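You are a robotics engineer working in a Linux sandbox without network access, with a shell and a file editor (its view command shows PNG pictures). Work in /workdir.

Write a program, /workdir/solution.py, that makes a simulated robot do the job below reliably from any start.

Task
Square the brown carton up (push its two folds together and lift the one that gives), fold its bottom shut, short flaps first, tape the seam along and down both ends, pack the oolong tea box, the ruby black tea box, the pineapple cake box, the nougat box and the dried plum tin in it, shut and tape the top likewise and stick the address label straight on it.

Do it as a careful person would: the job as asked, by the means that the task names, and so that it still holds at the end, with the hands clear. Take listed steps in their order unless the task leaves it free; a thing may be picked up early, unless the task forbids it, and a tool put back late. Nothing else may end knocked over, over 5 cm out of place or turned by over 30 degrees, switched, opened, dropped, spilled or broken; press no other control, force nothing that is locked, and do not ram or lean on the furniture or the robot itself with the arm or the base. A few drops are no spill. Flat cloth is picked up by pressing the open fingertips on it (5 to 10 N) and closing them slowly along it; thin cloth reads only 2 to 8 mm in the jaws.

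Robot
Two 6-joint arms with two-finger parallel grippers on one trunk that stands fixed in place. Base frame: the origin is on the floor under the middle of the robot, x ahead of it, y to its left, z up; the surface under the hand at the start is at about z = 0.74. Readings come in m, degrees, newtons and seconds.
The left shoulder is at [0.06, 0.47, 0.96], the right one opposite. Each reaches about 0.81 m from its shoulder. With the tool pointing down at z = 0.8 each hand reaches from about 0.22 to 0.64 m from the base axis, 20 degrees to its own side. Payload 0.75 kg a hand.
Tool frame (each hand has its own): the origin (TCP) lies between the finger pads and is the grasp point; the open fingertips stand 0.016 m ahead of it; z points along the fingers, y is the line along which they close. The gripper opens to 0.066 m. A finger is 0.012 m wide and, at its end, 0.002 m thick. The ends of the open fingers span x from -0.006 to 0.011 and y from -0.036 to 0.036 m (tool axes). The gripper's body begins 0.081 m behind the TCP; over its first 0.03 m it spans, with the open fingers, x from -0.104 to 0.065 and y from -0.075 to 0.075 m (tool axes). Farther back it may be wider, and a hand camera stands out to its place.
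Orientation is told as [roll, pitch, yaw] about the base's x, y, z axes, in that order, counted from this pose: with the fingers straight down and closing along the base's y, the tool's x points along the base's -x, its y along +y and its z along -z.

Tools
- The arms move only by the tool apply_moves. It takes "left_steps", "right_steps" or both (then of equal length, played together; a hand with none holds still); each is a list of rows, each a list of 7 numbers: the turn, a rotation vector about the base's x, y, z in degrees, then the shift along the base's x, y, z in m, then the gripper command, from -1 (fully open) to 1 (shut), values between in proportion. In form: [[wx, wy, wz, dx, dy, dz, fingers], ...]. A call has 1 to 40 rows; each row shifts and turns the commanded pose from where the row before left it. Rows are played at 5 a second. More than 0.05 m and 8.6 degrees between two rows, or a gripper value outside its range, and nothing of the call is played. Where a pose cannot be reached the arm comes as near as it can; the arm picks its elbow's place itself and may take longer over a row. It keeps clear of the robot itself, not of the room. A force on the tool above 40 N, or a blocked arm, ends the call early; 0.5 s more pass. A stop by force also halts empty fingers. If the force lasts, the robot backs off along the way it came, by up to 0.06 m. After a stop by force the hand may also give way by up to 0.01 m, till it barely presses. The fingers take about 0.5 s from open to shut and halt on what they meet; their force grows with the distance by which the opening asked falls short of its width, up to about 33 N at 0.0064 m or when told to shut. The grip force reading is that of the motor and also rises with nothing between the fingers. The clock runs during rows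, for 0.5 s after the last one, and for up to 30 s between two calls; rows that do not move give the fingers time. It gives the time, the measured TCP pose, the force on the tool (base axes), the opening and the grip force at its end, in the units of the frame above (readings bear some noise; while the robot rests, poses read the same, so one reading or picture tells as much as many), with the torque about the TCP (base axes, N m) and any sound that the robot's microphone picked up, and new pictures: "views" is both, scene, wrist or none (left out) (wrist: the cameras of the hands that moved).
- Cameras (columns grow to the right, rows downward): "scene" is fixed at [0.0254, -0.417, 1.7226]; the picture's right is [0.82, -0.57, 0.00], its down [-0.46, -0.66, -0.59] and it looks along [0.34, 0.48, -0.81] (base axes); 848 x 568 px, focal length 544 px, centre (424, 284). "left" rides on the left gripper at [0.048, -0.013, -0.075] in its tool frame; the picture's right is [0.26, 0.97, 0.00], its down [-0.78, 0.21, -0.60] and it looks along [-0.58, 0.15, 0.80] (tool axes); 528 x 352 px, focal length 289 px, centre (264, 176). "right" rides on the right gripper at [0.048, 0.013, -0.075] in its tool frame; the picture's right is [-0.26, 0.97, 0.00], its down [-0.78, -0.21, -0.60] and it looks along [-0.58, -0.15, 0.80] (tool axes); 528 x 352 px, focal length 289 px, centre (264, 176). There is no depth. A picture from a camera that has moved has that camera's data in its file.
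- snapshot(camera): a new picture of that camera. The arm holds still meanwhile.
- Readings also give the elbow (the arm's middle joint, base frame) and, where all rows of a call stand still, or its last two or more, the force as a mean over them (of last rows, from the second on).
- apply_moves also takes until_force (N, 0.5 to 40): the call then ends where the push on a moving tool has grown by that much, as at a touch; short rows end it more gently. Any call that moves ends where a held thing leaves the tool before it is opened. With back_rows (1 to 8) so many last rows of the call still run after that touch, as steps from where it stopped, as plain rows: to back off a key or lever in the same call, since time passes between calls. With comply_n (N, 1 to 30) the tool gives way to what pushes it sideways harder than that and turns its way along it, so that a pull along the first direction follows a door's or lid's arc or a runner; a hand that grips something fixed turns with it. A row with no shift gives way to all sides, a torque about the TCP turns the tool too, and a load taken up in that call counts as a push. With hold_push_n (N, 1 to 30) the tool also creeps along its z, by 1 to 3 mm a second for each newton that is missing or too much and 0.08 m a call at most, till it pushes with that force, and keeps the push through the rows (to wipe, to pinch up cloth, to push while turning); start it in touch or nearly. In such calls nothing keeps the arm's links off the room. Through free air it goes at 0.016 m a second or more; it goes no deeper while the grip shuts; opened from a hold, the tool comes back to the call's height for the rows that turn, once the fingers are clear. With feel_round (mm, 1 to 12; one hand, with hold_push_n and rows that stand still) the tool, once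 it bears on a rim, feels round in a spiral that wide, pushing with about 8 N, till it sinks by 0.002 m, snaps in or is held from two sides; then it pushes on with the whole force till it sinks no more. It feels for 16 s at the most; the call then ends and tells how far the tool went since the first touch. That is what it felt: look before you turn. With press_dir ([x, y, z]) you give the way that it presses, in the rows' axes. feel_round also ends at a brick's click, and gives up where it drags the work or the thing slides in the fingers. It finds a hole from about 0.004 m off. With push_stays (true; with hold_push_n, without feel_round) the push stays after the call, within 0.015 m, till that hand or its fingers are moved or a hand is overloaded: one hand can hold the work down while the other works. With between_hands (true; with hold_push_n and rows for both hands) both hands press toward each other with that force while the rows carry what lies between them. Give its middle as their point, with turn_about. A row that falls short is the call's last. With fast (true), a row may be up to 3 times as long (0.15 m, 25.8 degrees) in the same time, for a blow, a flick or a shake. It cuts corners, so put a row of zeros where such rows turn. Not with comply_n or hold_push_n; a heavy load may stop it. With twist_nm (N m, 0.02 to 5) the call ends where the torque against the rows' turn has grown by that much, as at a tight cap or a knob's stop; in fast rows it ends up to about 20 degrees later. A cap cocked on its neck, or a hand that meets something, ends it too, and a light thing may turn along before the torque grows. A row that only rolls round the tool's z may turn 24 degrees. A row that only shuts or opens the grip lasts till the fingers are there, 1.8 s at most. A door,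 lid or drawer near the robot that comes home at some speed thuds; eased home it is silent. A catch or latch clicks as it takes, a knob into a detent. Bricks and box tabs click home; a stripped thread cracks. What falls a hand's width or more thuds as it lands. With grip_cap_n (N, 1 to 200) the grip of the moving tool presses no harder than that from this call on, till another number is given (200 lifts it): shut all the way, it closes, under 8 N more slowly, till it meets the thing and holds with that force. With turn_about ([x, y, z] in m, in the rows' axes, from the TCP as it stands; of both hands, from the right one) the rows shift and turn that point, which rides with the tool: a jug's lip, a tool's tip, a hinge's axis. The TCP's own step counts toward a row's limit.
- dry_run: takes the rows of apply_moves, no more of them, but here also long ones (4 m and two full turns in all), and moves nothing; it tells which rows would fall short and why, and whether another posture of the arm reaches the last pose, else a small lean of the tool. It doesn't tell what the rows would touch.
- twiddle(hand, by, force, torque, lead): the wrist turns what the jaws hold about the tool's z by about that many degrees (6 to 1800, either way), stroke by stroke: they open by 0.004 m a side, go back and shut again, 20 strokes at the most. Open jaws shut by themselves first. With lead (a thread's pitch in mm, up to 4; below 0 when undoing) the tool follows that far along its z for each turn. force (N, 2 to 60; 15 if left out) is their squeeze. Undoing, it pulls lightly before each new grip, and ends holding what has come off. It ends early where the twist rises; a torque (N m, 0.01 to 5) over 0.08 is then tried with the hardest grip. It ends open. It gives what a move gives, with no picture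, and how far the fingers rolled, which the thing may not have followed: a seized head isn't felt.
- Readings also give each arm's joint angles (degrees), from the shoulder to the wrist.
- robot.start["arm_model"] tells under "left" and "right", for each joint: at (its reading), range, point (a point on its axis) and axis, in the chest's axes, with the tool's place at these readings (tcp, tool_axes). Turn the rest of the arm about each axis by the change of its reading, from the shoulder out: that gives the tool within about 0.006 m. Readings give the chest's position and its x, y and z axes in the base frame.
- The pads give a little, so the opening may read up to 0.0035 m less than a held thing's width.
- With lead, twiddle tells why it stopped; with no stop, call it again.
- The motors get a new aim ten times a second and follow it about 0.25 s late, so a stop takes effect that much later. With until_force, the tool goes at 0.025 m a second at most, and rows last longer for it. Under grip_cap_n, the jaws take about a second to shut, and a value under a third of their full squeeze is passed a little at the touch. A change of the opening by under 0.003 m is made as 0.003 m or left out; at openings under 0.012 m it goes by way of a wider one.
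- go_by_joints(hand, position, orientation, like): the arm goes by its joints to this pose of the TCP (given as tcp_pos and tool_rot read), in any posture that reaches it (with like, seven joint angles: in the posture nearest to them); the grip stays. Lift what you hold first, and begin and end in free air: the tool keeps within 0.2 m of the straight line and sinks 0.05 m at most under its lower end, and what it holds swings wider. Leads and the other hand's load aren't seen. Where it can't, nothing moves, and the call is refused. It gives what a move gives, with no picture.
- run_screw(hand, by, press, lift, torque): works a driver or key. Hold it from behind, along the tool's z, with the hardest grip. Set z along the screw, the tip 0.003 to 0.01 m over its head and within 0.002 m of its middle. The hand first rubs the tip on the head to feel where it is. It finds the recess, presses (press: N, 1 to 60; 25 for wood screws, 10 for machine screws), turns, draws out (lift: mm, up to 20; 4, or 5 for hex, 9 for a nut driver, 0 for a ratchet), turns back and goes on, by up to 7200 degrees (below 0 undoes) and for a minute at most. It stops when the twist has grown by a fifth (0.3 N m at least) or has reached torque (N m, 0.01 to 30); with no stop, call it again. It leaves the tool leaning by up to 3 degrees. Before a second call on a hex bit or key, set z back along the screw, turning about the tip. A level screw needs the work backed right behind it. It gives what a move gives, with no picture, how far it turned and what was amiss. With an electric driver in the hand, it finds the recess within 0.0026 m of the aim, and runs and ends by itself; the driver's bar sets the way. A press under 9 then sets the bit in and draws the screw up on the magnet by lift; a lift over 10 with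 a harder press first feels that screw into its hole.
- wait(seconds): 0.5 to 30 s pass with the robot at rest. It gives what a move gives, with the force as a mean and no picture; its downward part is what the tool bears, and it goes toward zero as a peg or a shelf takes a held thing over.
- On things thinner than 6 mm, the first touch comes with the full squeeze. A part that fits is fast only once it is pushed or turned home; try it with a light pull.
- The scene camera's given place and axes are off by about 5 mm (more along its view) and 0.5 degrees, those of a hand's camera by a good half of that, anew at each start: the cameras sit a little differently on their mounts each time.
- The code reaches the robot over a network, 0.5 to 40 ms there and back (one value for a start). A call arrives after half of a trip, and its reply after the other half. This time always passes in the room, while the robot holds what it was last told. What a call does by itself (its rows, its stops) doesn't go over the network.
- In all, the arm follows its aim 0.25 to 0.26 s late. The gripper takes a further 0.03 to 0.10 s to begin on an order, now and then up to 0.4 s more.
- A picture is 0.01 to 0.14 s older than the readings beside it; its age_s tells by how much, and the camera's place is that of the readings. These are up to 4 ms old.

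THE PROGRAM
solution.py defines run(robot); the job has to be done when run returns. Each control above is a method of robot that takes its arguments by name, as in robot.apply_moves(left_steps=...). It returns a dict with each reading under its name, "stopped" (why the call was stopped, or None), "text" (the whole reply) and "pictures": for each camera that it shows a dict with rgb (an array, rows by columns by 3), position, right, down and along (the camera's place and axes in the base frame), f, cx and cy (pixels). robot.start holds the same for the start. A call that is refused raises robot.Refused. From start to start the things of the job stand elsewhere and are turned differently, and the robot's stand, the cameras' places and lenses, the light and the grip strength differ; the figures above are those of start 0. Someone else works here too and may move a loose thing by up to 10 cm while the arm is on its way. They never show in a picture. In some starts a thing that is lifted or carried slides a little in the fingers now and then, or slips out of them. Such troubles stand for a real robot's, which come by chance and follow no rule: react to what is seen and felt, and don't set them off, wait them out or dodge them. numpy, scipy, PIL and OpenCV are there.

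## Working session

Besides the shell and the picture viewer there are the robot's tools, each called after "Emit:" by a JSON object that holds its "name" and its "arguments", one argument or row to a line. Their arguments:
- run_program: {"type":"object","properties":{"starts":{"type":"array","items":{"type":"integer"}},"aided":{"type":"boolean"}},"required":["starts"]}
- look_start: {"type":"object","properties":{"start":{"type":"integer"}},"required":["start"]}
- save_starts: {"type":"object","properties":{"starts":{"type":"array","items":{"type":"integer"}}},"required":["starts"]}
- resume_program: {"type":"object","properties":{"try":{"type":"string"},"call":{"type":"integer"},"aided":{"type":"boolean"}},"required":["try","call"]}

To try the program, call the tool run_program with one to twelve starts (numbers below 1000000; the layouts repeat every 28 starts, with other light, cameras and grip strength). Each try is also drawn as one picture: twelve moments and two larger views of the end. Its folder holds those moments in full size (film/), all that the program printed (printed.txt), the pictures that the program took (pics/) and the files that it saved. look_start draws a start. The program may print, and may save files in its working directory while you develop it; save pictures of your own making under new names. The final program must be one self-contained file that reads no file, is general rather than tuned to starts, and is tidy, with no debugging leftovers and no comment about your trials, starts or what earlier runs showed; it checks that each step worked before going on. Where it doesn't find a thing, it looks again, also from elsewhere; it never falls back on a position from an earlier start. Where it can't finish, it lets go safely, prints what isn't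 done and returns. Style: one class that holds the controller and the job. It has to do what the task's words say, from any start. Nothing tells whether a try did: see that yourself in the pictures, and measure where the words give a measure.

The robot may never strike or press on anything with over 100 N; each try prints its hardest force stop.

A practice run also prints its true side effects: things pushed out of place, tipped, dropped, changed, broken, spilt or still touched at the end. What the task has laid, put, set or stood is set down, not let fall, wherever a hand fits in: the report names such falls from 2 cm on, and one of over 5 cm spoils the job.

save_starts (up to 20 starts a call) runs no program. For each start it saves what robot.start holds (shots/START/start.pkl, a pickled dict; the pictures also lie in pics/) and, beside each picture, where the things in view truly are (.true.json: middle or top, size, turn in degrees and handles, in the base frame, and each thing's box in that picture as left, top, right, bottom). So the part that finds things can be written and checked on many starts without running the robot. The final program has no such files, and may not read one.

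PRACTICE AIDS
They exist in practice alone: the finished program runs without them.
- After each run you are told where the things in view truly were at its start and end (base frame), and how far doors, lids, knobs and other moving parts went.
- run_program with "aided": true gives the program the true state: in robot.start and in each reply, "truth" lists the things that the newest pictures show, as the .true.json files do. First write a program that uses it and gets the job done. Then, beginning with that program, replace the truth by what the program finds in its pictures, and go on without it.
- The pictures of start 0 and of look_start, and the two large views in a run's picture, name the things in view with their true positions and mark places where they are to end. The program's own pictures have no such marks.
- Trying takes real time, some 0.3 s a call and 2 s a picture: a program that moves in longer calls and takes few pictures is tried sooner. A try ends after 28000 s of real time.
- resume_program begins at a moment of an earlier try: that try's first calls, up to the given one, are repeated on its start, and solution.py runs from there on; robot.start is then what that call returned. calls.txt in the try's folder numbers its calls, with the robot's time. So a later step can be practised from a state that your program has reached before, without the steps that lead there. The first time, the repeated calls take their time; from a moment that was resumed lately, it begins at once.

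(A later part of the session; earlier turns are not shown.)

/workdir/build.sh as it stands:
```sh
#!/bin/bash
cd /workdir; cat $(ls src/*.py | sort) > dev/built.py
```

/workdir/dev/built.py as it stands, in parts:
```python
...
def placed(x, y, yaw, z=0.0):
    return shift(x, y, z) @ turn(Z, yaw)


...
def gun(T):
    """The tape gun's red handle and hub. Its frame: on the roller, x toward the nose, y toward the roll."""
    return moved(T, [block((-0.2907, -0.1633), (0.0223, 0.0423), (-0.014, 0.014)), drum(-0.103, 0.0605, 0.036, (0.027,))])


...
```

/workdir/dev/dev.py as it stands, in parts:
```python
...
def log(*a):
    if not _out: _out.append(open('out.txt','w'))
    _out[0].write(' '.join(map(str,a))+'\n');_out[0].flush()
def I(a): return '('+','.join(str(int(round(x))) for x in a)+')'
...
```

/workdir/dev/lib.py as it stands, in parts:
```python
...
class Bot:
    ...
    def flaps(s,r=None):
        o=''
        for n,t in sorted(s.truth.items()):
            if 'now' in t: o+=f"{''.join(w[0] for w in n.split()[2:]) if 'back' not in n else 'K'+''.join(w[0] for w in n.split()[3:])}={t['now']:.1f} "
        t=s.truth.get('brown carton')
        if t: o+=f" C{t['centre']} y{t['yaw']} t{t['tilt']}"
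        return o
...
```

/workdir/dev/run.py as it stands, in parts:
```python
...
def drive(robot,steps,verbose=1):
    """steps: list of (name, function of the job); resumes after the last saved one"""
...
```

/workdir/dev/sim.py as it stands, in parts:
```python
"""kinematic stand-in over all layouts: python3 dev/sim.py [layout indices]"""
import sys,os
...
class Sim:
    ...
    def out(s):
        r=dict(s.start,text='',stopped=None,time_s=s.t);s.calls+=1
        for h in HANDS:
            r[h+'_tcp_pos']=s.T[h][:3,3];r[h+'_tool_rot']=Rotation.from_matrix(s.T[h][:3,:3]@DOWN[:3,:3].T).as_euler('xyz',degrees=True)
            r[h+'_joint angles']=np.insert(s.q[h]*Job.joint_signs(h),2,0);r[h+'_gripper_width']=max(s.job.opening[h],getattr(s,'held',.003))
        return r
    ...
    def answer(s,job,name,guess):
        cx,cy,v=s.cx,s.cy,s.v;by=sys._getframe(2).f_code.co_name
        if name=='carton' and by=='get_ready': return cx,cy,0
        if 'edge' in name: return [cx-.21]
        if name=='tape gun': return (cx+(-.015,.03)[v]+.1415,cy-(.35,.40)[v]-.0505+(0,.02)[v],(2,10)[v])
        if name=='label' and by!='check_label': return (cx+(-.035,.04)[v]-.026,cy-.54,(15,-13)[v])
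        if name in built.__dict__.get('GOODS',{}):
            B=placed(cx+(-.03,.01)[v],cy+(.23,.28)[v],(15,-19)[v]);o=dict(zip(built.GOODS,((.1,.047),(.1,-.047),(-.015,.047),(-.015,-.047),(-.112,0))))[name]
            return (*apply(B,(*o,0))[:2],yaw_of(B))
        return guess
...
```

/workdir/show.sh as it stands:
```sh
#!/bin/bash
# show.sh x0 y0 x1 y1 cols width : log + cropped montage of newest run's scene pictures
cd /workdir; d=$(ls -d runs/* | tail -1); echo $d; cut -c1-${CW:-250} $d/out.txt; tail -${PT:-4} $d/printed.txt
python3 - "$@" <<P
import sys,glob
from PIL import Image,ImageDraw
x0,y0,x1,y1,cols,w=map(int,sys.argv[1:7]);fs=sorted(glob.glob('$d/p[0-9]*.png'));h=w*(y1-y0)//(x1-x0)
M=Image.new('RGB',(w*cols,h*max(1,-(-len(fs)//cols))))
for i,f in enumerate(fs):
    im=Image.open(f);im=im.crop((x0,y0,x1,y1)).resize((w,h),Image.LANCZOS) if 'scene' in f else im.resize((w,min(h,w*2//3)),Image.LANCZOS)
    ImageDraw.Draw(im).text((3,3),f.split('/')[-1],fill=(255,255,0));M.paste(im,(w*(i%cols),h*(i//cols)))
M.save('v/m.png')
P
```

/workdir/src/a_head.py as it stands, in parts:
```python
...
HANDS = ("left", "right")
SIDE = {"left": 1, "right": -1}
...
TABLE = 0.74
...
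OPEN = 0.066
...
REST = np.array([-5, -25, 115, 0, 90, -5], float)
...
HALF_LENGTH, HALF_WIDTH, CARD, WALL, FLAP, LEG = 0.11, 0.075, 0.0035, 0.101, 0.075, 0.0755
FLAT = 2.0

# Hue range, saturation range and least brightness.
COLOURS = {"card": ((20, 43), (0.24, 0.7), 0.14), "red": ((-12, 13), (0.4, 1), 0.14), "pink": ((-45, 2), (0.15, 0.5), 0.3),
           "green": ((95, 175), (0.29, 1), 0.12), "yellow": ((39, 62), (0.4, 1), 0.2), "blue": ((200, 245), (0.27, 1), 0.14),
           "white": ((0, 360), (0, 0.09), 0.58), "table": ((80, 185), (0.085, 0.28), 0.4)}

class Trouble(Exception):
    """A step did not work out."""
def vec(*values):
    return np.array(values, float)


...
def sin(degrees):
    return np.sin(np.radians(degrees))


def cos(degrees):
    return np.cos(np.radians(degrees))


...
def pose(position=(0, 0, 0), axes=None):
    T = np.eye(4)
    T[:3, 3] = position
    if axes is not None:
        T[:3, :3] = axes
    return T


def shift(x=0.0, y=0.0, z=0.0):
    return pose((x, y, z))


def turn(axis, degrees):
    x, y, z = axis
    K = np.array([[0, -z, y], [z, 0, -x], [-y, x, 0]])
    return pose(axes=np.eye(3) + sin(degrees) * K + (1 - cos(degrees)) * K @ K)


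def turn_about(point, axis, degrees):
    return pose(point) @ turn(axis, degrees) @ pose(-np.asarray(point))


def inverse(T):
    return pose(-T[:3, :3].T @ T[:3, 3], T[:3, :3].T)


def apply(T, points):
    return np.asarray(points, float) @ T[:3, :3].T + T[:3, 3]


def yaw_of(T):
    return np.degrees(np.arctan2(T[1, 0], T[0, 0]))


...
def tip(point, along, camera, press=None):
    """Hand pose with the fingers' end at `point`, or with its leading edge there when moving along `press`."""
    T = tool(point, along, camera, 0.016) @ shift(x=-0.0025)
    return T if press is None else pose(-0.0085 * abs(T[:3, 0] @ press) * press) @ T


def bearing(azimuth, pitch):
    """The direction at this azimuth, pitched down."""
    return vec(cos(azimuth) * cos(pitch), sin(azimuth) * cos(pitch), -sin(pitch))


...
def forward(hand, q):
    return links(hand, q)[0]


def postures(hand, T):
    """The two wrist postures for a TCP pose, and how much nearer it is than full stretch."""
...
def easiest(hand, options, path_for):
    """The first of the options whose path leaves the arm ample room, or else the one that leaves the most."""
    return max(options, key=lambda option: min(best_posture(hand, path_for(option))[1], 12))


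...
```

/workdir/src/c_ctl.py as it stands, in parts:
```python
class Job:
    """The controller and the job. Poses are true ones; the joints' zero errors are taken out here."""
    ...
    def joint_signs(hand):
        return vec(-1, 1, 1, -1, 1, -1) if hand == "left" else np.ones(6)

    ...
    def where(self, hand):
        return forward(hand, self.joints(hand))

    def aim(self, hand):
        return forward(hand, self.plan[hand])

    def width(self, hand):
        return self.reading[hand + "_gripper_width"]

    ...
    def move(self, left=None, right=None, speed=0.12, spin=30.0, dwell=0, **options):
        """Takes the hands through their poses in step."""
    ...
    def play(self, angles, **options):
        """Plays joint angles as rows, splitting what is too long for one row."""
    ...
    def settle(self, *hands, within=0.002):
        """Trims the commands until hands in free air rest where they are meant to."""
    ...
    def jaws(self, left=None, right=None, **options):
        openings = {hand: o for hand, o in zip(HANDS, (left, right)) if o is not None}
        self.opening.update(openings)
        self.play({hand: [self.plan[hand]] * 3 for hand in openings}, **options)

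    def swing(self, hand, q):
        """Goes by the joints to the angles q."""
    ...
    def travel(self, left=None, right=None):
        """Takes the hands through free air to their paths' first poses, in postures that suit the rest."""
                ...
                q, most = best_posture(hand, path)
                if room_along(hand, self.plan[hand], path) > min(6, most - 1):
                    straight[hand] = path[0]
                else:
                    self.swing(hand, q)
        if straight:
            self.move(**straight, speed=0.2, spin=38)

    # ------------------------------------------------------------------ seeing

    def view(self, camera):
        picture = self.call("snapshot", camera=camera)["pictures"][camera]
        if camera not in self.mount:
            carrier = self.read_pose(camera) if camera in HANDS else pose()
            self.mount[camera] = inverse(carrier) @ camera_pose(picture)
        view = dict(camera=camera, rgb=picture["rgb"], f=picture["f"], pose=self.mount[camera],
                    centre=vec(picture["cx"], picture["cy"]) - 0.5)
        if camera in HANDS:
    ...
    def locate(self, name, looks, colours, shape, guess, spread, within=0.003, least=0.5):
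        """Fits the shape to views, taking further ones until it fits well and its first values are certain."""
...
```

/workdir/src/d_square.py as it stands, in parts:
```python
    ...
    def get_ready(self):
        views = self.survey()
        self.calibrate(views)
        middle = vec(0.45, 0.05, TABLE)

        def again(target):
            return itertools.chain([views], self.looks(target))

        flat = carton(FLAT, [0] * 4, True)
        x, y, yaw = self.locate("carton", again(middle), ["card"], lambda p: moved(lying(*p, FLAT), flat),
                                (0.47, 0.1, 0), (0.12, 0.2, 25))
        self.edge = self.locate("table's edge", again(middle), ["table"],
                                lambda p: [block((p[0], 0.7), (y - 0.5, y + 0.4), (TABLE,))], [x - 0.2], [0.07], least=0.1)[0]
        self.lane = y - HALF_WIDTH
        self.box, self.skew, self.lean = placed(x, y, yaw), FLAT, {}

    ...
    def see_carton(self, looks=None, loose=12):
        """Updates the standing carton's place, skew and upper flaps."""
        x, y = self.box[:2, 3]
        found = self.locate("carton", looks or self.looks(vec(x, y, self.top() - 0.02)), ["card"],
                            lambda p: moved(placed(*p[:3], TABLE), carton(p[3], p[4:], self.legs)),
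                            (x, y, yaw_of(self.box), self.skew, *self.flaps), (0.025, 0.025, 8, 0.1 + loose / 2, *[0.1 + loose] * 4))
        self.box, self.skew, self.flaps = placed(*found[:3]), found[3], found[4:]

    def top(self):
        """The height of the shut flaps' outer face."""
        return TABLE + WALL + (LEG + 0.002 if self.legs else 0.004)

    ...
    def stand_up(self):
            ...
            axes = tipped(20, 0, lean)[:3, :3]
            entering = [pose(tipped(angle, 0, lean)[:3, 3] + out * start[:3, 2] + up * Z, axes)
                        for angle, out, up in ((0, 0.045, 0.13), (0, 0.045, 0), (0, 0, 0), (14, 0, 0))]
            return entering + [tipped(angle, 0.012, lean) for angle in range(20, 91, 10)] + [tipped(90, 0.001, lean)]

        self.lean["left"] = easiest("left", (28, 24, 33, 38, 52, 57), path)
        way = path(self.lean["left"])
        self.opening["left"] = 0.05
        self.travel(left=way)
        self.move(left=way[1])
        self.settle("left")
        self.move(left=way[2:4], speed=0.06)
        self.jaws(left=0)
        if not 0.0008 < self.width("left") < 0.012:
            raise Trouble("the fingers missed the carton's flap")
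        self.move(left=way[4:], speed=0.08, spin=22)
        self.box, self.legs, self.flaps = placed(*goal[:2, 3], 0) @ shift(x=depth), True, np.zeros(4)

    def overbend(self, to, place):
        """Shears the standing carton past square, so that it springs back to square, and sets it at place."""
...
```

Emit:
{"name": "resume_program", "arguments": {
  "try": "065_start0",
  "call": 82,
  "aided": true
}}

```text
start 0: the program ran to its end; ended at 153 s after 28 calls; force stops 0; side effects: none; picture: runs/066_start0/film.png
truly, at the start (base frame, m): brown carton middle [0.47, 0.155, 0.742], turned -90.0 degrees; oolong tea box middle [0.555, 0.452, 0.766], turned -92.0 degrees; brown carton inside top [0.425, 0.155, 0.818], turned -90.0 degrees; ruby black tea box middle [0.551, 0.358, 0.766], turned -92.0 degrees; pineapple cake box middle [0.442, 0.456, 0.764], turned -92.0 degrees; nougat box middle [0.438, 0.362, 0.764], turned -92.0 degrees; dried plum tin middle [0.343, 0.413, 0.766], turned -92.0 degrees; address label middle [0.419, -0.387, 0.815], turned -91.0 degrees; label feeder middle [0.445, -0.388, 0.777], turned -91.0 degrees; white parts board middle [0.455, 0.409, 0.743], turned -92.0 degrees; brown carton left bottom flap middle [0.385, 0.19, 0.748], turned to 0.0 degrees (shut 90.0, open 0.0); brown carton front bottom flap middle [0.381, 0.155, 0.742], turned to 0.0 degrees (shut 90.0, open 0.0); brown carton left wall middle [0.47, 0.19, 0.748], turned to 2.0 degrees (shut 90.0, open 0.0); red tape gun middle [0.492, -0.218, 0.769], turned 3.0 degrees; brown carton left top flap middle [0.555, 0.19, 0.748], turned to 0.0 degrees (shut 90.0, open 0.0); brown carton front top flap middle [0.559, 0.155, 0.742],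 turned to 0.0 degrees (shut 90.0, open 0.0)
truly, at the end (base frame, m): brown carton middle [0.31, 0.02, 0.866], turned -87.0 degrees; oolong tea box middle [0.555, 0.452, 0.766], turned -92.0 degrees; brown carton inside top [0.387, 0.024, 0.911], turned -87.0 degrees; ruby black tea box middle [0.551, 0.358, 0.766], turned -92.0 degrees; pineapple cake box middle [0.442, 0.456, 0.764], turned -92.0 degrees; nougat box middle [0.438, 0.362, 0.764], turned -92.0 degrees; dried plum tin middle [0.343, 0.413, 0.766], turned -92.0 degrees; address label middle [0.419, -0.387, 0.815], turned -91.0 degrees; brown carton right bottom flap middle [0.393, -0.087, 0.951], turned to 0.0 degrees (shut 90.0, open 0.0); brown carton left bottom flap middle [0.381, 0.137, 0.951], turned to -1.0 degrees (shut 90.0, open 0.0); brown carton front bottom flap middle [0.311, 0.02, 0.955], turned to 0.5 degrees (shut 90.0, open 0.0); brown carton back bottom flap middle [0.465, 0.03, 0.955], turned to -1.2 degrees (shut 90.0, open 0.0); brown carton right wall middle [0.393, -0.087, 0.866], turned to 90.4 degrees (shut 90.0, open 0.0); brown carton left wall middle [0.381, 0.136, 0.866], turned to 90.4 degrees (shut 90.0, open 0.0); brown carton back wall middle [0.464, 0.03, 0.866], turned to 89.6 degrees (shut 90.0, open 0.0); brown carton right top flap middle [0.393, -0.087, 0.782], turned to -0.0 degrees (shut 90.0, open 0.0)
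truly, parts that move: brown carton left bottom flap turns from 90 (shut) to 0 (open) degrees: 0 at the start, -1 to 0.1 on the way, -1 at the end; brown carton front bottom flap turns from 90 (shut) to 0 (open) degrees: 0 at the start, 0 to 0.6 on the way, 0.5 at the end; brown carton left wall turns from 90 (shut) to 0 (open) degrees: 2 at the start, 2 to 135 on the way, 90.4 at the end; brown carton left top flap turns from 90 (shut) to 0 (open) degrees: 0 at the start, 0 to 0 on the way, 0 at the end; brown carton front top flap turns from 90 (shut) to 0 (open) degrees: 0 at the start, 0 to 1.5 on the way, 1.4 at the end; brown carton back bottom flap turns from 90 (shut) to 0 (open) degrees: 0 at the start, -5.7 to 0 on the way, -1.2 at the end; brown carton right wall turns from 90 (shut) to 0 (open) degrees: 2 at the start, 2 to 135 on the way, 90.4 at the end; brown carton back wall turns from 90 (shut) to 0 (open) degrees: 178 at the start, 45 to 178 on the way, 89.6 at the end
```

```bash
cd /workdir; CW=170 PT=1 ./show.sh 280 60 680 400 4 350
```

```text
runs/066_start0
[84] 117s stand_up l:(341,89,844) e(-1,-6,6) r(0,0,-1) F(-2,3,3) w50 
       carton(488,144,742,-94,0) Kw=141 lw=39 rw=39 
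[89] 122s stand_up l:(418,90,888) e(1,0,-3) r(0,0,0) F(-1,0,-4) w50 
       carton(495,144,758,-94,8) 
[92] 130s stand_up l:(434,14,965) e(-6,-5,-4) r(-1,2,-1) F(4,-4,7) w2 
       carton(318,62,867,-90,90) Kw=134 lw=46 rw=46 
SAVED stood call 93
[95] 134s through l:(438,17,965) e(-2,-3,-4) r(-1,2,0) F(-5,5,0) w2 r:(342,22,972) e(-2,2,3) r(1,1,1) F(1,0,2) w50 
       carton(321,63,869,-90,91) 
[98] 142s through l:(435,130,967) e(-4,-8,-2) r(-1,3,1) F(8,-7,0) w3 r:(340,-89,975) e(-5,9,6) r(2,1,2) F(-4,1,-2) w2 
       carton(333,-42,873,-85,91) Kw=45 lw=135 rw=135 
[100] 144s through l:(460,80,965) e(-4,-8,-4) r(-1,2,0) F(7,-6,2) w2 r:(307,-25,972) e(-3,3,2) r(1,1,1) F(-3,-5,0) w2 
       carton(303,21,869,-89,90) Kw=91 lw=89 rw=89 
[104] 149s through l:(462,87,1054) e(-2,-1,4) r(-1,1,0) F(-8,5,-3) w25 r:(311,-25,1054) e(1,3,4) r(0,-1,0) F(0,0,-3) w25 
       carton(310,20,866,-87,90) 
   fit1 card n3 (392,24,2,92,-2,2,2,-1) q0.70 sd(0,1,0,0,1,1,1,1)
SAVED square call 110
```

View /workdir/v/m.png

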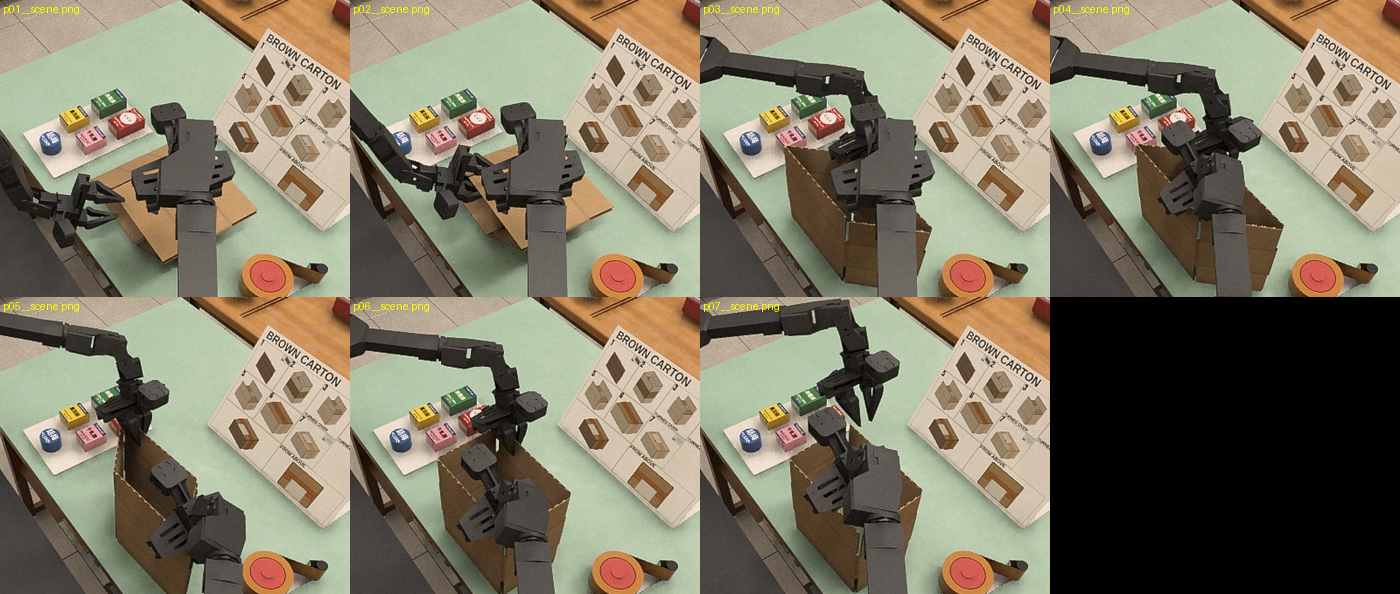

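```bash
cd /workdir; python3 - <<'E'
s=open('src/c_ctl.py').read()
s=s.replace('''    # ------------------------------------------------------------------ seeing
''','''    def park(self, *hands):
        self.travel(**{hand: [forward(hand, REST * self.joint_signs(hand) * self.joint_signs("left"))] for hand in hands})

    # ------------------------------------------------------------------ seeing
''',1)
open('src/c_ctl.py','w').write(s)
s=open('src/d_square.py').read()
s=s.replace('''        self.travel(left=way)
''','''        self.park("right")
        self.travel(left=way)
''')
s=s.replace('''        self.lane = y - HALF_WIDTH
''','''        self.gun_home = self.see_gun(again(vec(x, y - 0.37, TABLE)), placed(x + 0.15, y - 0.42, 0), 0.1)
        self.lane = y - HALF_WIDTH
''')
s=s.replace('''    def top(self):''','''    def see_gun(self, looks, guess, spread=0.05):
        found = self.locate("tape gun", looks, ["red"], lambda p: gun(placed(*p, TABLE + 0.029) @ pose(-GRIP)),
                            (*apply(guess, GRIP)[:2], yaw_of(guess)), (spread, spread, 20))
        return placed(*found, TABLE + 0.029) @ pose(-GRIP)

    def top(self):''')
open('src/d_square.py','w').write(s)
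s=open('src/a_head.py').read()
s=s.replace("FLAT = 2.0\n",'''FLAT = 2.0
END = HALF_LENGTH + CARD

# Tape gun, in its own frame: where its handle is held, and its nose on the table. Its roller's radius.
GRIP, NOSE, ROLLER = np.array([-0.2246, 0.0323, 0]), np.array([0.008, 0, -0.029]), 0.012
''')
open('src/a_head.py','w').write(s)
s=open('dev/sim.py').read()
s=s.replace("return (cx+(-.015,.03)[v]+.1415,cy-(.35,.40)[v]-.0505+(0,.02)[v],(2,10)[v])","return (cx+(-.015,.03)[v]-.083,cy-(.35,.40)[v]-(.02,.032)[v],(2,10)[v])")
s=s.replace("        if 'edge' in name","        if 'in the hand' in name: return (-26,*guess[1:])\n        if 'edge' in name")
s=s.replace("getattr(s,'held',.003))","getattr(s,'held',.003) if 'gun' not in sys._getframe(5).f_code.co_name else .019)")
open('dev/sim.py','w').write(s)
E
cat > src/e_fold.py <<'E'
    # ------------------------------------------------------------------ the job: folding the flaps

    def holding(self, x=0.0, height=0.0, azimuth=-90):
        """The left hand's pose with a fingertip on each long flap."""
        return self.box @ tip((x, 0.06, self.top() + height), bearing(azimuth, 28), -Z)

    def fold(self):
        """Folds the short flaps in, then the long ones. The left hand stays on them."""
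        B, top = self.box, self.top()

        def short(hand, inward, height, lean):
            point = (0, SIDE[hand] * (HALF_LENGTH - inward), top - 0.006 + height)
            return B @ tip(point, bearing(-90 * SIDE[hand], 90 - lean), -X)

        def wedge(y, height, lean):
            return B @ tip((0.035, y, top - 0.006 + height), bearing(-90, 90 - lean), -X)

        def on_flap(angle, off, radius=0.051):
            """Distance from the seam, and height over the shut flaps, of a point off a long flap's outer face."""
            return (HALF_WIDTH + CARD / 2 - radius * sin(angle) + off * cos(angle),
                    radius * cos(angle) + off * sin(angle) - 0.0025)

        def front(angle, off=0.006):
            x, z = on_flap(angle, off)
            return B @ tip((-x, -0.06, top + z), bearing(70, 30), -Z) @ turn(Z, 45) @ shift(y=0.011)

        def back(angle, off=0.006):
            x, z = on_flap(angle, off)
            return self.holding(x + 0.023, z, np.interp(angle, (65, 90), (-108, -90)))

        def aside(T, *offset):
            return pose(B[:3, :3] @ offset) @ T

        sweep = [(-0.085, 0.12, 45), (-0.085, 0.02, 45), (-0.045, 0.032, 45), (-0.01, 0.052, 30), (0.03, 0.052, 22),
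                 (0.04, 0.025, 22), (0.04, -0.012, 22), (0.036, -0.04, 22)]
        paths = {hand: [short(hand, *stop) for stop in sweep] for hand in HANDS}
        self.opening.update(left=0, right=0)
        self.travel(**paths)
        self.move(**{hand: paths[hand][1] for hand in HANDS})
        self.settle(*HANDS)
        self.move(**{hand: paths[hand][2:] for hand in HANDS}, speed=0.06, dwell=5)
        self.move([short("left", 0.04, 0, 22), short("left", 0.04, 0.06, 15)],
                  [short("right", 0.04, -0.012, 30), short("right", 0.04, -0.012, 48)])

        lean = easiest("left", (5, 10, 15, 20), lambda lean: [wedge(0, 0.11, lean)])
        self.opening["left"] = OPEN
        self.move(left=wedge(0.018, 0.065, lean))
        self.move(left=[wedge(0.018, -0.016, lean), wedge(0, -0.02, lean)], speed=0.05)
        self.move(right=[short("right", 0, 0.03, 50), short("right", -0.04, 0.07, 50)])

        path = [front(angle) for angle in np.arange(self.flaps[0] - 12, 76, 15)] + [front(90, -0.005)]
        path = [aside(path[0], -0.03, -0.09, 0.08), aside(path[0], -0.03, -0.09, 0), aside(path[0], -0.03, 0, 0), *path]
        self.opening["right"] = 0.02
        self.travel(right=path)
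        self.move(right=path[1:3])
        self.move(right=path[3:], speed=0.05)
        self.move(left=wedge(0, 0.11, lean))

        path = [back(angle) for angle in np.arange(self.flaps[2] - 12, 76, 15)] + [back(90, 0.003)]
        path = [aside(path[0], 0.02, 0.02, 0.11), aside(path[0], 0.02, 0.02, 0), *path,
                self.holding(0, 0.001), self.holding(0, -0.004)]
        self.opening["left"] = 0.04
        self.travel(left=path)
        self.move(left=path[1])
        self.move(left=path[2:], speed=0.05)
        self.move(right=[aside(front(90), 0, 0, 0.03), aside(front(90), 0, -0.15, 0.1)])
        self.flaps = np.full(4, 90.0)
        self.see_carton(self.looks(vec(*B[:2, 3], top - 0.03), ["right"]))
        if min(self.flaps[0], self.flaps[2]) < 75:
            raise Trouble("the flaps did not fold shut")

    # ------------------------------------------------------------------ the job: taping

    def in_hand(self, swivel=None, play=0.0):
        """The gun's pose in the right hand. It swivels between the pads, and tilts by the jaws' play."""
        swivel = self.swivel if swivel is None else swivel
        return turn(Y, -swivel - 90) @ turn(Z, play) @ pose(-GRIP - self.slid)

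    def see_gun_in_hand(self):
        def shape(p):
            return gun(self.where("right") @ turn(Y, -p[0] - 90) @ turn(Z, p[1]) @ pose(-GRIP - (p[2], 0, p[3])))

        looks = ([self.view(camera) for camera in ("right", "scene")] for _ in range(2))
        found = self.locate("tape gun in the hand", looks, ["red"], shape,
                            (self.swivel, 0, *self.slid[::2]), (15, 5, 0.012, 0.005), within=2)
        self.swivel, self.slid = found[0], vec(found[2], 0, found[3])

    def leaning(self, rest, bank, swivel, height=0.0):
        """The right hand's pose while the gun is raised from its resting pose about its nose; bank 90 is flat."""
        return shift(z=height) @ rest @ turn_about(NOSE, Y, 90 - bank) @ inverse(self.in_hand(swivel))

    def take_gun(self):
        """Grips the lying gun's handle and lets the gun swivel under its weight until it hangs ahead of the fingers."""
        self.slid, rest = np.zeros(3), self.gun_home
        rest = self.see_gun(self.looks(apply(rest, (-0.16, 0.04, 0)), ["right"], 0.33), rest)
        self.opening["right"] = OPEN
        self.swing("right", postures("right", shift(-0.03, 0, 0.11) @ self.leaning(rest, 90, 42))[0][0])
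        for _ in range(3):
            self.move(right=shift(-0.03, 0, 0.05) @ self.leaning(rest, 90, 42))
            self.settle("right")
            seen, before = self.see_gun(iter([[self.view("right"), self.view("scene")]]), rest), rest
            rest = seen
            if np.linalg.norm(apply(seen, GRIP) - apply(before, GRIP)) < 0.01:
                break
        self.move(right=self.leaning(rest, 90, 42), speed=0.05)
        self.jaws(right=0, grip_cap_n=200)
        if not 0.012 < self.width("right") < 0.028:
            raise Trouble("the fingers missed the tape gun")
        self.move(right=[self.leaning(rest, bank, bank - 48) for bank in (75, 60, 45, 32)] + [self.leaning(rest, 32, -16, 0.05)],
                  speed=0.08)
        self.swivel = -16
        self.see_gun_in_hand()
        if self.swivel > -23:
            self.move(right=self.aim("right") @ turn(Y, -26 - self.swivel), spin=15)
            self.swivel = -26

    def put_gun_back(self):
        self.see_gun_in_hand()
        self.move(right=self.leaning(self.gun_home, 25, self.swivel, 0.06))
        self.move(right=[self.leaning(self.gun_home, 25 + 65 * k, self.swivel + (42 - self.swivel) * k, 0.002)
                         for k in np.linspace(0, 1, 5)], speed=0.07)
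        self.jaws(right=OPEN)
        self.move(right=shift(-0.02, 0, 0.1) @ self.aim("right"), speed=0.08)

    def rolling(self, y, height, slope, play=0.0, box=None):
        """The right hand's pose with the roller's axis there over the seam, and the gun's nose sloping down to the left."""
        axes = np.column_stack([bearing(90, slope), bearing(90, slope - 90), X])
        return ((self.box if box is None else box) @ pose((0, y, self.top() + height), axes)
                @ inverse(self.in_hand(play=play)))

    def tack(self):
        """Joins the long flaps with a short strip, so that the left hand is free."""
        self.move(right=[self.rolling(-0.2, 0.06, 70), self.rolling(0.005, 0.04, 50)])
        self.see_gun_in_hand()
        self.move(right=[self.rolling(0.005, 0.025, 50), self.rolling(0.005, ROLLER - 0.015, 50),
                         self.rolling(-0.085, ROLLER - 0.015, 50)], speed=0.04)
        self.move(right=[self.rolling(-0.09, 0.03, 50), self.rolling(-0.23, 0.06, 50)], speed=0.06)
        self.move(left=shift(z=0.07) @ self.aim("left"), speed=0.05)

    def push_box(self, place):
        """Pushes the shut carton to the right by its left end."""
        def behind(box, gap, height):
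            return box @ tip((0, END + gap, self.top() + height), bearing(-90, 35), -Z)

        self.opening["left"] = OPEN
        self.move([behind(self.box, 0.03, 0.05), behind(self.box, 0.025, -0.05)], self.rolling(-0.16, 0.07, 50, box=place))
        self.move(left=[behind(self.box, 0.006, -0.05), behind(place, 0.004, -0.05)], speed=0.05)
        self.move(left=[behind(place, 0.025, -0.05), behind(place, 0.04, 0.06)])
        self.box = place
        self.see_carton(self.looks(vec(*place[:2, 3], self.top() - 0.03), ["left"]), 6)

    def steadying(self, height):
        return self.box @ tip((-0.055, 0.06, self.top() + height), bearing(-35, 35), -Z) @ turn(Z, 45) @ shift(y=0.011)

    def strip(self, back):
        """Rolls tape up the left end, along the seam and down the right end, pushes the carton back, and cuts."""
        self.opening["left"] = 0.02
        self.travel(left=[self.steadying(0.05), self.steadying(0)])
        self.move(left=self.steadying(-0.009), speed=0.03)
        self.move(right=[self.rolling(0, 0.05, 45), self.rolling(END + 0.035, 0.04, 45)])
        self.see_gun_in_hand()
        wall, deck = END + ROLLER, ROLLER
        self.move(right=[self.rolling(END + 0.032, 0, 50), self.rolling(END + 0.03, -0.037, 68)])
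        self.move(right=self.rolling(wall - 0.012, -0.037, 82, PLAY), speed=0.02, spin=5)
        self.move(right=[self.rolling(wall - 0.012, -0.005, 72, PLAY), self.rolling(wall - 0.008, 0.008, 60, PLAY),
                         self.rolling(END - 0.005, deck + 0.002, 50, PLAY), self.rolling(END - 0.012, deck - 0.01, 50, PLAY)],
                  speed=0.02, spin=15)
        self.move(right=[self.rolling(0, deck - 0.012, 45, PLAY), self.rolling(0.012 - END, deck - 0.012, 38, PLAY)], speed=0.04)
        self.move(right=[self.rolling(0.01 - END, deck + 0.006, 38), self.rolling(-wall - 0.008, deck + 0.006, 32),
                         self.rolling(-wall - 0.006, -0.008, 29)], speed=0.03, spin=8)
        self.move(right=[self.rolling(0.01 - wall, -0.012, 27, -PLAY), self.rolling(0.01 - wall, -0.048, 27, -PLAY)],
                  speed=0.02, spin=6)
        self.box = self.box @ shift(y=back)
        self.move(self.steadying(-0.009), self.rolling(0.01 - wall, -0.048, 27, -PLAY), speed=0.05)
        self.move(right=self.rolling(0.01 - wall, -0.048, 58, -PLAY), spin=10)
        self.move(right=self.rolling(-wall - 0.02, -0.048, 40, -3), spin=15)
        self.move([shift(-0.03, 0.05, 0.06) @ self.aim("left"), shift(-0.03, 0.15, 0.12) @ self.aim("left")],
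                  [self.rolling(-wall - 0.04, -0.03, 40), self.rolling(-wall - 0.06, 0.05, 50)], speed=0.08)

    def taping_place(self):
        def box(y):
            return placed(self.edge + 0.1, y, 0)

        return box(easiest("right", np.arange(-0.04, -0.17, -0.01),
                           lambda y: [self.rolling(END - 0.005, -0.037, 82, PLAY, box(y)), self.rolling(END + 0.035, 0.04, 45, 0, box(y))]))

E
sed -i 's/^GRIP, NOSE, ROLLER = .*/&\nPLAY = 6.5/' src/a_head.py
cat > solution.py <<'E'
import sys; sys.path.insert(0,'/workdir/dev')
from run import *
def run(robot):
    place=lambda b:placed(b.edge + 0.125, np.clip(0.03, b.lane - 0.07, b.lane + 0.06), 0)
    def push(b):
        p=b.taping_place();log('# place',I(p[:2,3]*1000));b.push_box(p)
    def gunhome(b):
        if not hasattr(b,'gun_home'): b.gun_home=placed(.634,-.268,3,.769)
        b.take_gun()
    drive(robot,[('ready',Job.get_ready),('opened',Job.open_out),('stood',Job.stand_up),('square',lambda b:b.overbend(143,place(b))),
      ('folded',Job.fold),('gun',gunhome),('tack',Job.tack),('pushed',push),('strip',lambda b:b.strip(place(b)[1,3]-b.box[1,3])),('gunback',Job.put_gun_back)],dict(folded=2,gun=1,tack=2,pushed=2,strip=3,gunback=1))
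E
./build.sh; python3 dev/sim.py
```

```text
0 (0.47, 0.155, 0) 200s 73 calls {} ["FAILED gun Trouble('the fingers missed the tape gun') line [984]"] 1 swings 
1 (0.42, 0.205, 0) 206s 77 calls {'fold:931r': (-2, '(69,-17,137,12,0,33)'), 'fold:932r': (3, '(69,4,121,-14,-5,58)')} ["FAILED gun Trouble('the fingers missed the tape gun') line [984]"] 2 swings 
2 (0.47, 0.205, 1) 202s 73 calls {'fold:931r': (4, '(66,5,120,148,6,-105)')} ["FAILED gun Trouble('the fingers missed the tape gun') line [984]"] 1 swings 
3 (0.52, 0.155, 0) 174s 61 calls {} ["FAILED folded Trouble('the left hand cannot reach') line [933, 545]"] 2 swings 
4 (0.52, 0.155, 1) 174s 61 calls {} ["FAILED folded Trouble('the left hand cannot reach') line [933, 545]"] 2 swings 
5 (0.42, 0.055, 1) 163s 58 calls {} ["FAILED folded Trouble('the right hand cannot reach') line [931, 545]"] 0 swings 
6 (0.47, 0.005, 0) 170s 60 calls {} ["FAILED folded Trouble('the left hand cannot reach') line [933, 545]"] 0 swings 
7 (0.47, 0.005, 1) 170s 60 calls {} ["FAILED folded Trouble('the left hand cannot reach') line [933, 545]"] 0 swings 
8 (0.42, 0.105, 0) 164s 58 calls {} ["FAILED folded Trouble('the right hand cannot reach') line [931, 545]"] 0 swings 
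```

```bash
cd /workdir && ls && ls src dev && wc -l src/*.py dev/*.py && cat build.sh show.sh && cat src/a_head.py
```

```text
build.sh
crop.py
dev
last.sh
mont.py
pics
runs
shots
show.sh
solution.py
src
start0
v
dev:
__pycache__
built.py
cal.py
colors.py
dev.py
draw.py
errfit.py
fake.py
grip_view.py
lib.py
rect.py
run.py
sfm.py
sfm_036.pkl
sim.py
steps.py
t_turn.py
tour.py
truth.py

src:
a_head.py
b_vision.py
b_wfit.py
c_ctl.py
d_square.py
e_fold.py
   217 src/a_head.py
    97 src/b_vision.py
   156 src/b_wfit.py
   234 src/c_ctl.py
   172 src/d_square.py
   186 src/e_fold.py
  1062 dev/built.py
    11 dev/cal.py
    28 dev/colors.py
   106 dev/dev.py
    20 dev/draw.py
    50 dev/errfit.py
    41 dev/fake.py
    14 dev/grip_view.py
   223 dev/lib.py
    18 dev/rect.py
    52 dev/run.py
    79 dev/sfm.py
    59 dev/sim.py
   166 dev/steps.py
    21 dev/t_turn.py
    39 dev/tour.py
     7 dev/truth.py
  3058 total
#!/bin/bash
cd /workdir; cat $(ls src/*.py | sort) > dev/built.py
#!/bin/bash
# show.sh x0 y0 x1 y1 cols width : log + cropped montage of newest run's scene pictures
cd /workdir; d=$(ls -d runs/* | tail -1); echo $d; cut -c1-${CW:-250} $d/out.txt; tail -${PT:-4} $d/printed.txt
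python3 - "$@" <<P
import sys,glob
from PIL import Image,ImageDraw
x0,y0,x1,y1,cols,w=map(int,sys.argv[1:7]);fs=sorted(glob.glob('$d/p[0-9]*.png'));h=w*(y1-y0)//(x1-x0)
M=Image.new('RGB',(w*cols,h*max(1,-(-len(fs)//cols))))
for i,f in enumerate(fs):
    im=Image.open(f);im=im.crop((x0,y0,x1,y1)).resize((w,h),Image.LANCZOS) if 'scene' in f else im.resize((w,min(h,w*2//3)),Image.LANCZOS)
    ImageDraw.Draw(im).text((3,3),f.split('/')[-1],fill=(255,255,0));M.paste(im,(w*(i%cols),h*(i//cols)))
M.save('v/m.png')
P
"""Erects a flat carton, tapes its bottom, packs it, tapes its top and labels it."""
import itertools
import re

import cv2
import numpy as np
from scipy import sparse
from scipy.optimize import least_squares
from scipy.spatial.transform import Rotation

HANDS = ("left", "right")
SIDE = {"left": 1, "right": -1}
X, Y, Z = np.eye(3)
TABLE = 0.74

# Arm: link lengths, joint ranges, and the lag of its soft joints (degrees).
UPPER_ARM = np.array([0.06, 0.0, 0.3])
FOREARM = 0.3
HAND = 0.1998
STRETCH = 0.597
LOW = np.array([-175.0, -104, 2, -175, -105, -175])
HIGH = np.array([175.0, 70, 178, 175, 126, 175])
FRICTION = np.array([0.22, 0.43, 0.50, 0.32, 0.25, 0.27])
FRICTION_PER_NM = np.array([0, 0.085, 0, 0, 0, 0])
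SAG_PER_NM = np.array([0, 0.17, 0.09, 0.53, 0.47, 0])
YIELD_PER_NM = np.array([0.36, 0.36, 0.36, 0.8, 0.8, 0.8])
OPEN = 0.066

# Postures of the left arm (mirrored for the right one) that show each joint's error to its camera.
SURVEY = np.array([(15, -30, 145, -105, 45, -95), (-50, 5, 60, -20, 85, -70), (25, 15, 115, -75, 110, -5),
                   (-55, -35, 145, 35, 25, -30), (20, 5, 140, -90, 105, 40), (-55, 5, 65, 30, 105, 55),
                   (25, 10, 110, -60, 90, 85), (-55, 0, 50, 30, 85, 145), (-50, -40, 140, 95, 45, 40),
                   (-45, 15, 55, -10, 80, -80)], float)
# How far the cameras' mounts (left, right, scene: degrees, m) and the joints' zeros (degrees) may be off.
SPREAD = np.r_[np.repeat([0.25, 0.003, 0.25, 0.003, 0.5, 0.006], 3), [1.2, 0.4, 0.5, 2.5, 1.5, 1.8] * 2]
REST = np.array([-5, -25, 115, 0, 90, -5], float)

# Carton: half its inner length and width, its card, and the heights of its walls and flaps.
HALF_LENGTH, HALF_WIDTH, CARD, WALL, FLAP, LEG = 0.11, 0.075, 0.0035, 0.101, 0.075, 0.0755
FLAT = 2.0
END = HALF_LENGTH + CARD

# Tape gun, in its own frame: where its handle is held, and its nose on the table. Its roller's radius.
GRIP, NOSE, ROLLER = np.array([-0.2246, 0.0323, 0]), np.array([0.008, 0, -0.029]), 0.012
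PLAY = 6.5

# Hue range, saturation range and least brightness.
COLOURS = {"card": ((20, 43), (0.24, 0.7), 0.14), "red": ((-12, 13), (0.4, 1), 0.14), "pink": ((-45, 2), (0.15, 0.5), 0.3),
           "green": ((95, 175), (0.29, 1), 0.12), "yellow": ((39, 62), (0.4, 1), 0.2), "blue": ((200, 245), (0.27, 1), 0.14),
           "white": ((0, 360), (0, 0.09), 0.58), "table": ((80, 185), (0.085, 0.28), 0.4)}


class Trouble(Exception):
    """A step did not work out."""


def vec(*values):
    return np.array(values, float)


def unit(v):
    v = np.asarray(v, float)
    return v / np.linalg.norm(v, axis=-1, keepdims=True)


def sin(degrees):
    return np.sin(np.radians(degrees))


def cos(degrees):
    return np.cos(np.radians(degrees))


def wrap(degrees, period=360):
    return (degrees + period / 2) % period - period / 2


def pose(position=(0, 0, 0), axes=None):
    T = np.eye(4)
    T[:3, 3] = position
    if axes is not None:
        T[:3, :3] = axes
    return T


def shift(x=0.0, y=0.0, z=0.0):
    return pose((x, y, z))


def turn(axis, degrees):
    x, y, z = axis
    K = np.array([[0, -z, y], [z, 0, -x], [-y, x, 0]])
    return pose(axes=np.eye(3) + sin(degrees) * K + (1 - cos(degrees)) * K @ K)


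def turn_about(point, axis, degrees):
    return pose(point) @ turn(axis, degrees) @ pose(-np.asarray(point))


def inverse(T):
    return pose(-T[:3, :3].T @ T[:3, 3], T[:3, :3].T)


def apply(T, points):
    return np.asarray(points, float) @ T[:3, :3].T + T[:3, 3]


def yaw_of(T):
    return np.degrees(np.arctan2(T[1, 0], T[0, 0]))


def difference(A, B):
    """Turn (rotation vector, degrees) and shift that lead from pose A to pose B."""
    rotation = Rotation.from_matrix(B[:3, :3] @ A[:3, :3].T).as_rotvec(degrees=True)
    return np.r_[rotation, B[:3, 3] - A[:3, 3]]


def advanced(A, step):
    return pose(A[:3, 3] + step[3:], Rotation.from_rotvec(step[:3], degrees=True).as_matrix() @ A[:3, :3])


def tool(point, along, camera, depth=0.0):
    """Hand pose with the fingers pointing `along`, the camera's side toward `camera`,
    and the point `depth` ahead of the TCP at `point`."""
    z = unit(along)
    y = unit(np.cross(z, camera))
    return pose(np.asarray(point) - depth * z, np.column_stack([np.cross(y, z), y, z]))


def tip(point, along, camera, press=None):
    """Hand pose with the fingers' end at `point`, or with its leading edge there when moving along `press`."""
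    T = tool(point, along, camera, 0.016) @ shift(x=-0.0025)
    return T if press is None else pose(-0.0085 * abs(T[:3, 0] @ press) * press) @ T


def bearing(azimuth, pitch):
    """The direction at this azimuth, pitched down."""
    return vec(cos(azimuth) * cos(pitch), sin(azimuth) * cos(pitch), -sin(pitch))


DOWN = tool((0, 0, 0), -Z, -X)


def links(hand, q):
    """TCP pose, and each joint's axis and a point on it."""
    shoulder = shift(0.06, 0.47 * SIDE[hand], 0.96) @ turn(Z, q[0])
    elbow = shoulder @ turn(Y, q[1]) @ pose(UPPER_ARM) @ turn(Y, q[2])
    wrist = elbow @ shift(z=FOREARM) @ turn(Z, q[3])
    tcp = wrist @ turn(Y, q[4]) @ turn(Z, q[5]) @ shift(z=HAND)
    axes = np.array([Z, shoulder[:3, 1], shoulder[:3, 1], elbow[:3, 2], wrist[:3, 1], tcp[:3, 2]])
    return tcp, axes, np.array([T[:3, 3] for T in (shoulder, shoulder, elbow, wrist, wrist, wrist)])


def forward(hand, q):
    return links(hand, q)[0]


def postures(hand, T):
    """The two wrist postures for a TCP pose, and how much nearer it is than full stretch."""
    w = T[:3, 3] - HAND * T[:3, 2] - (0.06, 0.47 * SIDE[hand], 0.96)
    upper = np.linalg.norm(UPPER_ARM)
    crank = np.degrees(np.arctan2(UPPER_ARM[0], UPPER_ARM[2]))
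    bend = np.degrees(np.arccos(np.clip((w @ w - upper ** 2 - FOREARM ** 2) / (2 * upper * FOREARM), -1, 1)))
    lift = np.degrees(np.arctan2(np.hypot(w[0], w[1]), w[2])
                      - np.arctan2(FOREARM * sin(bend), upper + FOREARM * cos(bend)))
    arm = [np.degrees(np.arctan2(w[1], w[0])), lift - crank, bend + crank]
    M = inverse(turn(Z, arm[0]) @ turn(Y, lift + bend)) @ T
    a, b, c = np.degrees([np.arctan2(M[1, 2], M[0, 2]), np.arccos(np.clip(M[2, 2], -1, 1)),
                          np.arctan2(M[2, 1], -M[2, 0])])
    return [vec(*arm, a, b, c), vec(*arm, wrap(a + 180), -b, wrap(c + 180))], STRETCH - np.linalg.norm(w)


def follow(hand, q, path):
    """Joint angles along closely spaced poses, and the least room that the joints keep (degrees)."""
    angles, room = [], 90.0
    for T in path:
        options, slack = postures(hand, T)
        q = min((q + wrap(o - q) for o in options), key=lambda o: np.abs(o - q).sum())
        room = min(room, (q - LOW).min(), (HIGH - q).min(), slack * 1000)
        angles.append(q)
    return angles, room


def subdivide(start, goals, step=0.02, angle=5.0):
    path = []
    for goal in goals:
        d = difference(start, goal)
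        n = int(max(np.linalg.norm(d[:3]) / angle, np.linalg.norm(d[3:]) / step)) + 1
        path += [advanced(start, d * k / n) for k in range(1, n + 1)]
        start = goal
    return path


def room_along(hand, q, path):
    """The least room along a path from the angles q. A straight wrist counts as a limit, too."""
    angles, room = follow(hand, q, subdivide(forward(hand, q), path))
    return min(room, np.abs(np.array(angles)[:, 4]).min() - 6)


def best_posture(hand, path):
    """The posture at the path's first pose that keeps the most room along the path, and that room."""
    return max(((q, room_along(hand, q, path)) for q in postures(hand, path[0])[0]), key=lambda pair: pair[1])


def easiest(hand, options, path_for):
    """The first of the options whose path leaves the arm ample room, or else the one that leaves the most."""
    return max(options, key=lambda option: min(best_posture(hand, path_for(option))[1], 12))


def gravity_torques(hand, q):
    tcp, axes, points = links(hand, q)
    masses = [(1, (points[1] + points[2]) / 2, 0.8), (2, (points[2] + points[3]) / 2, 0.8),
              (4, apply(tcp, (0, 0, -0.16)), 0.4), (5, apply(tcp, (-0.012, 0, -0.105)), 0.6)]
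    return sum((np.cross(at - points, -9.8 * kg * Z) * axes).sum(1) * (np.arange(6) <= last)
               for last, at, kg in masses)
```

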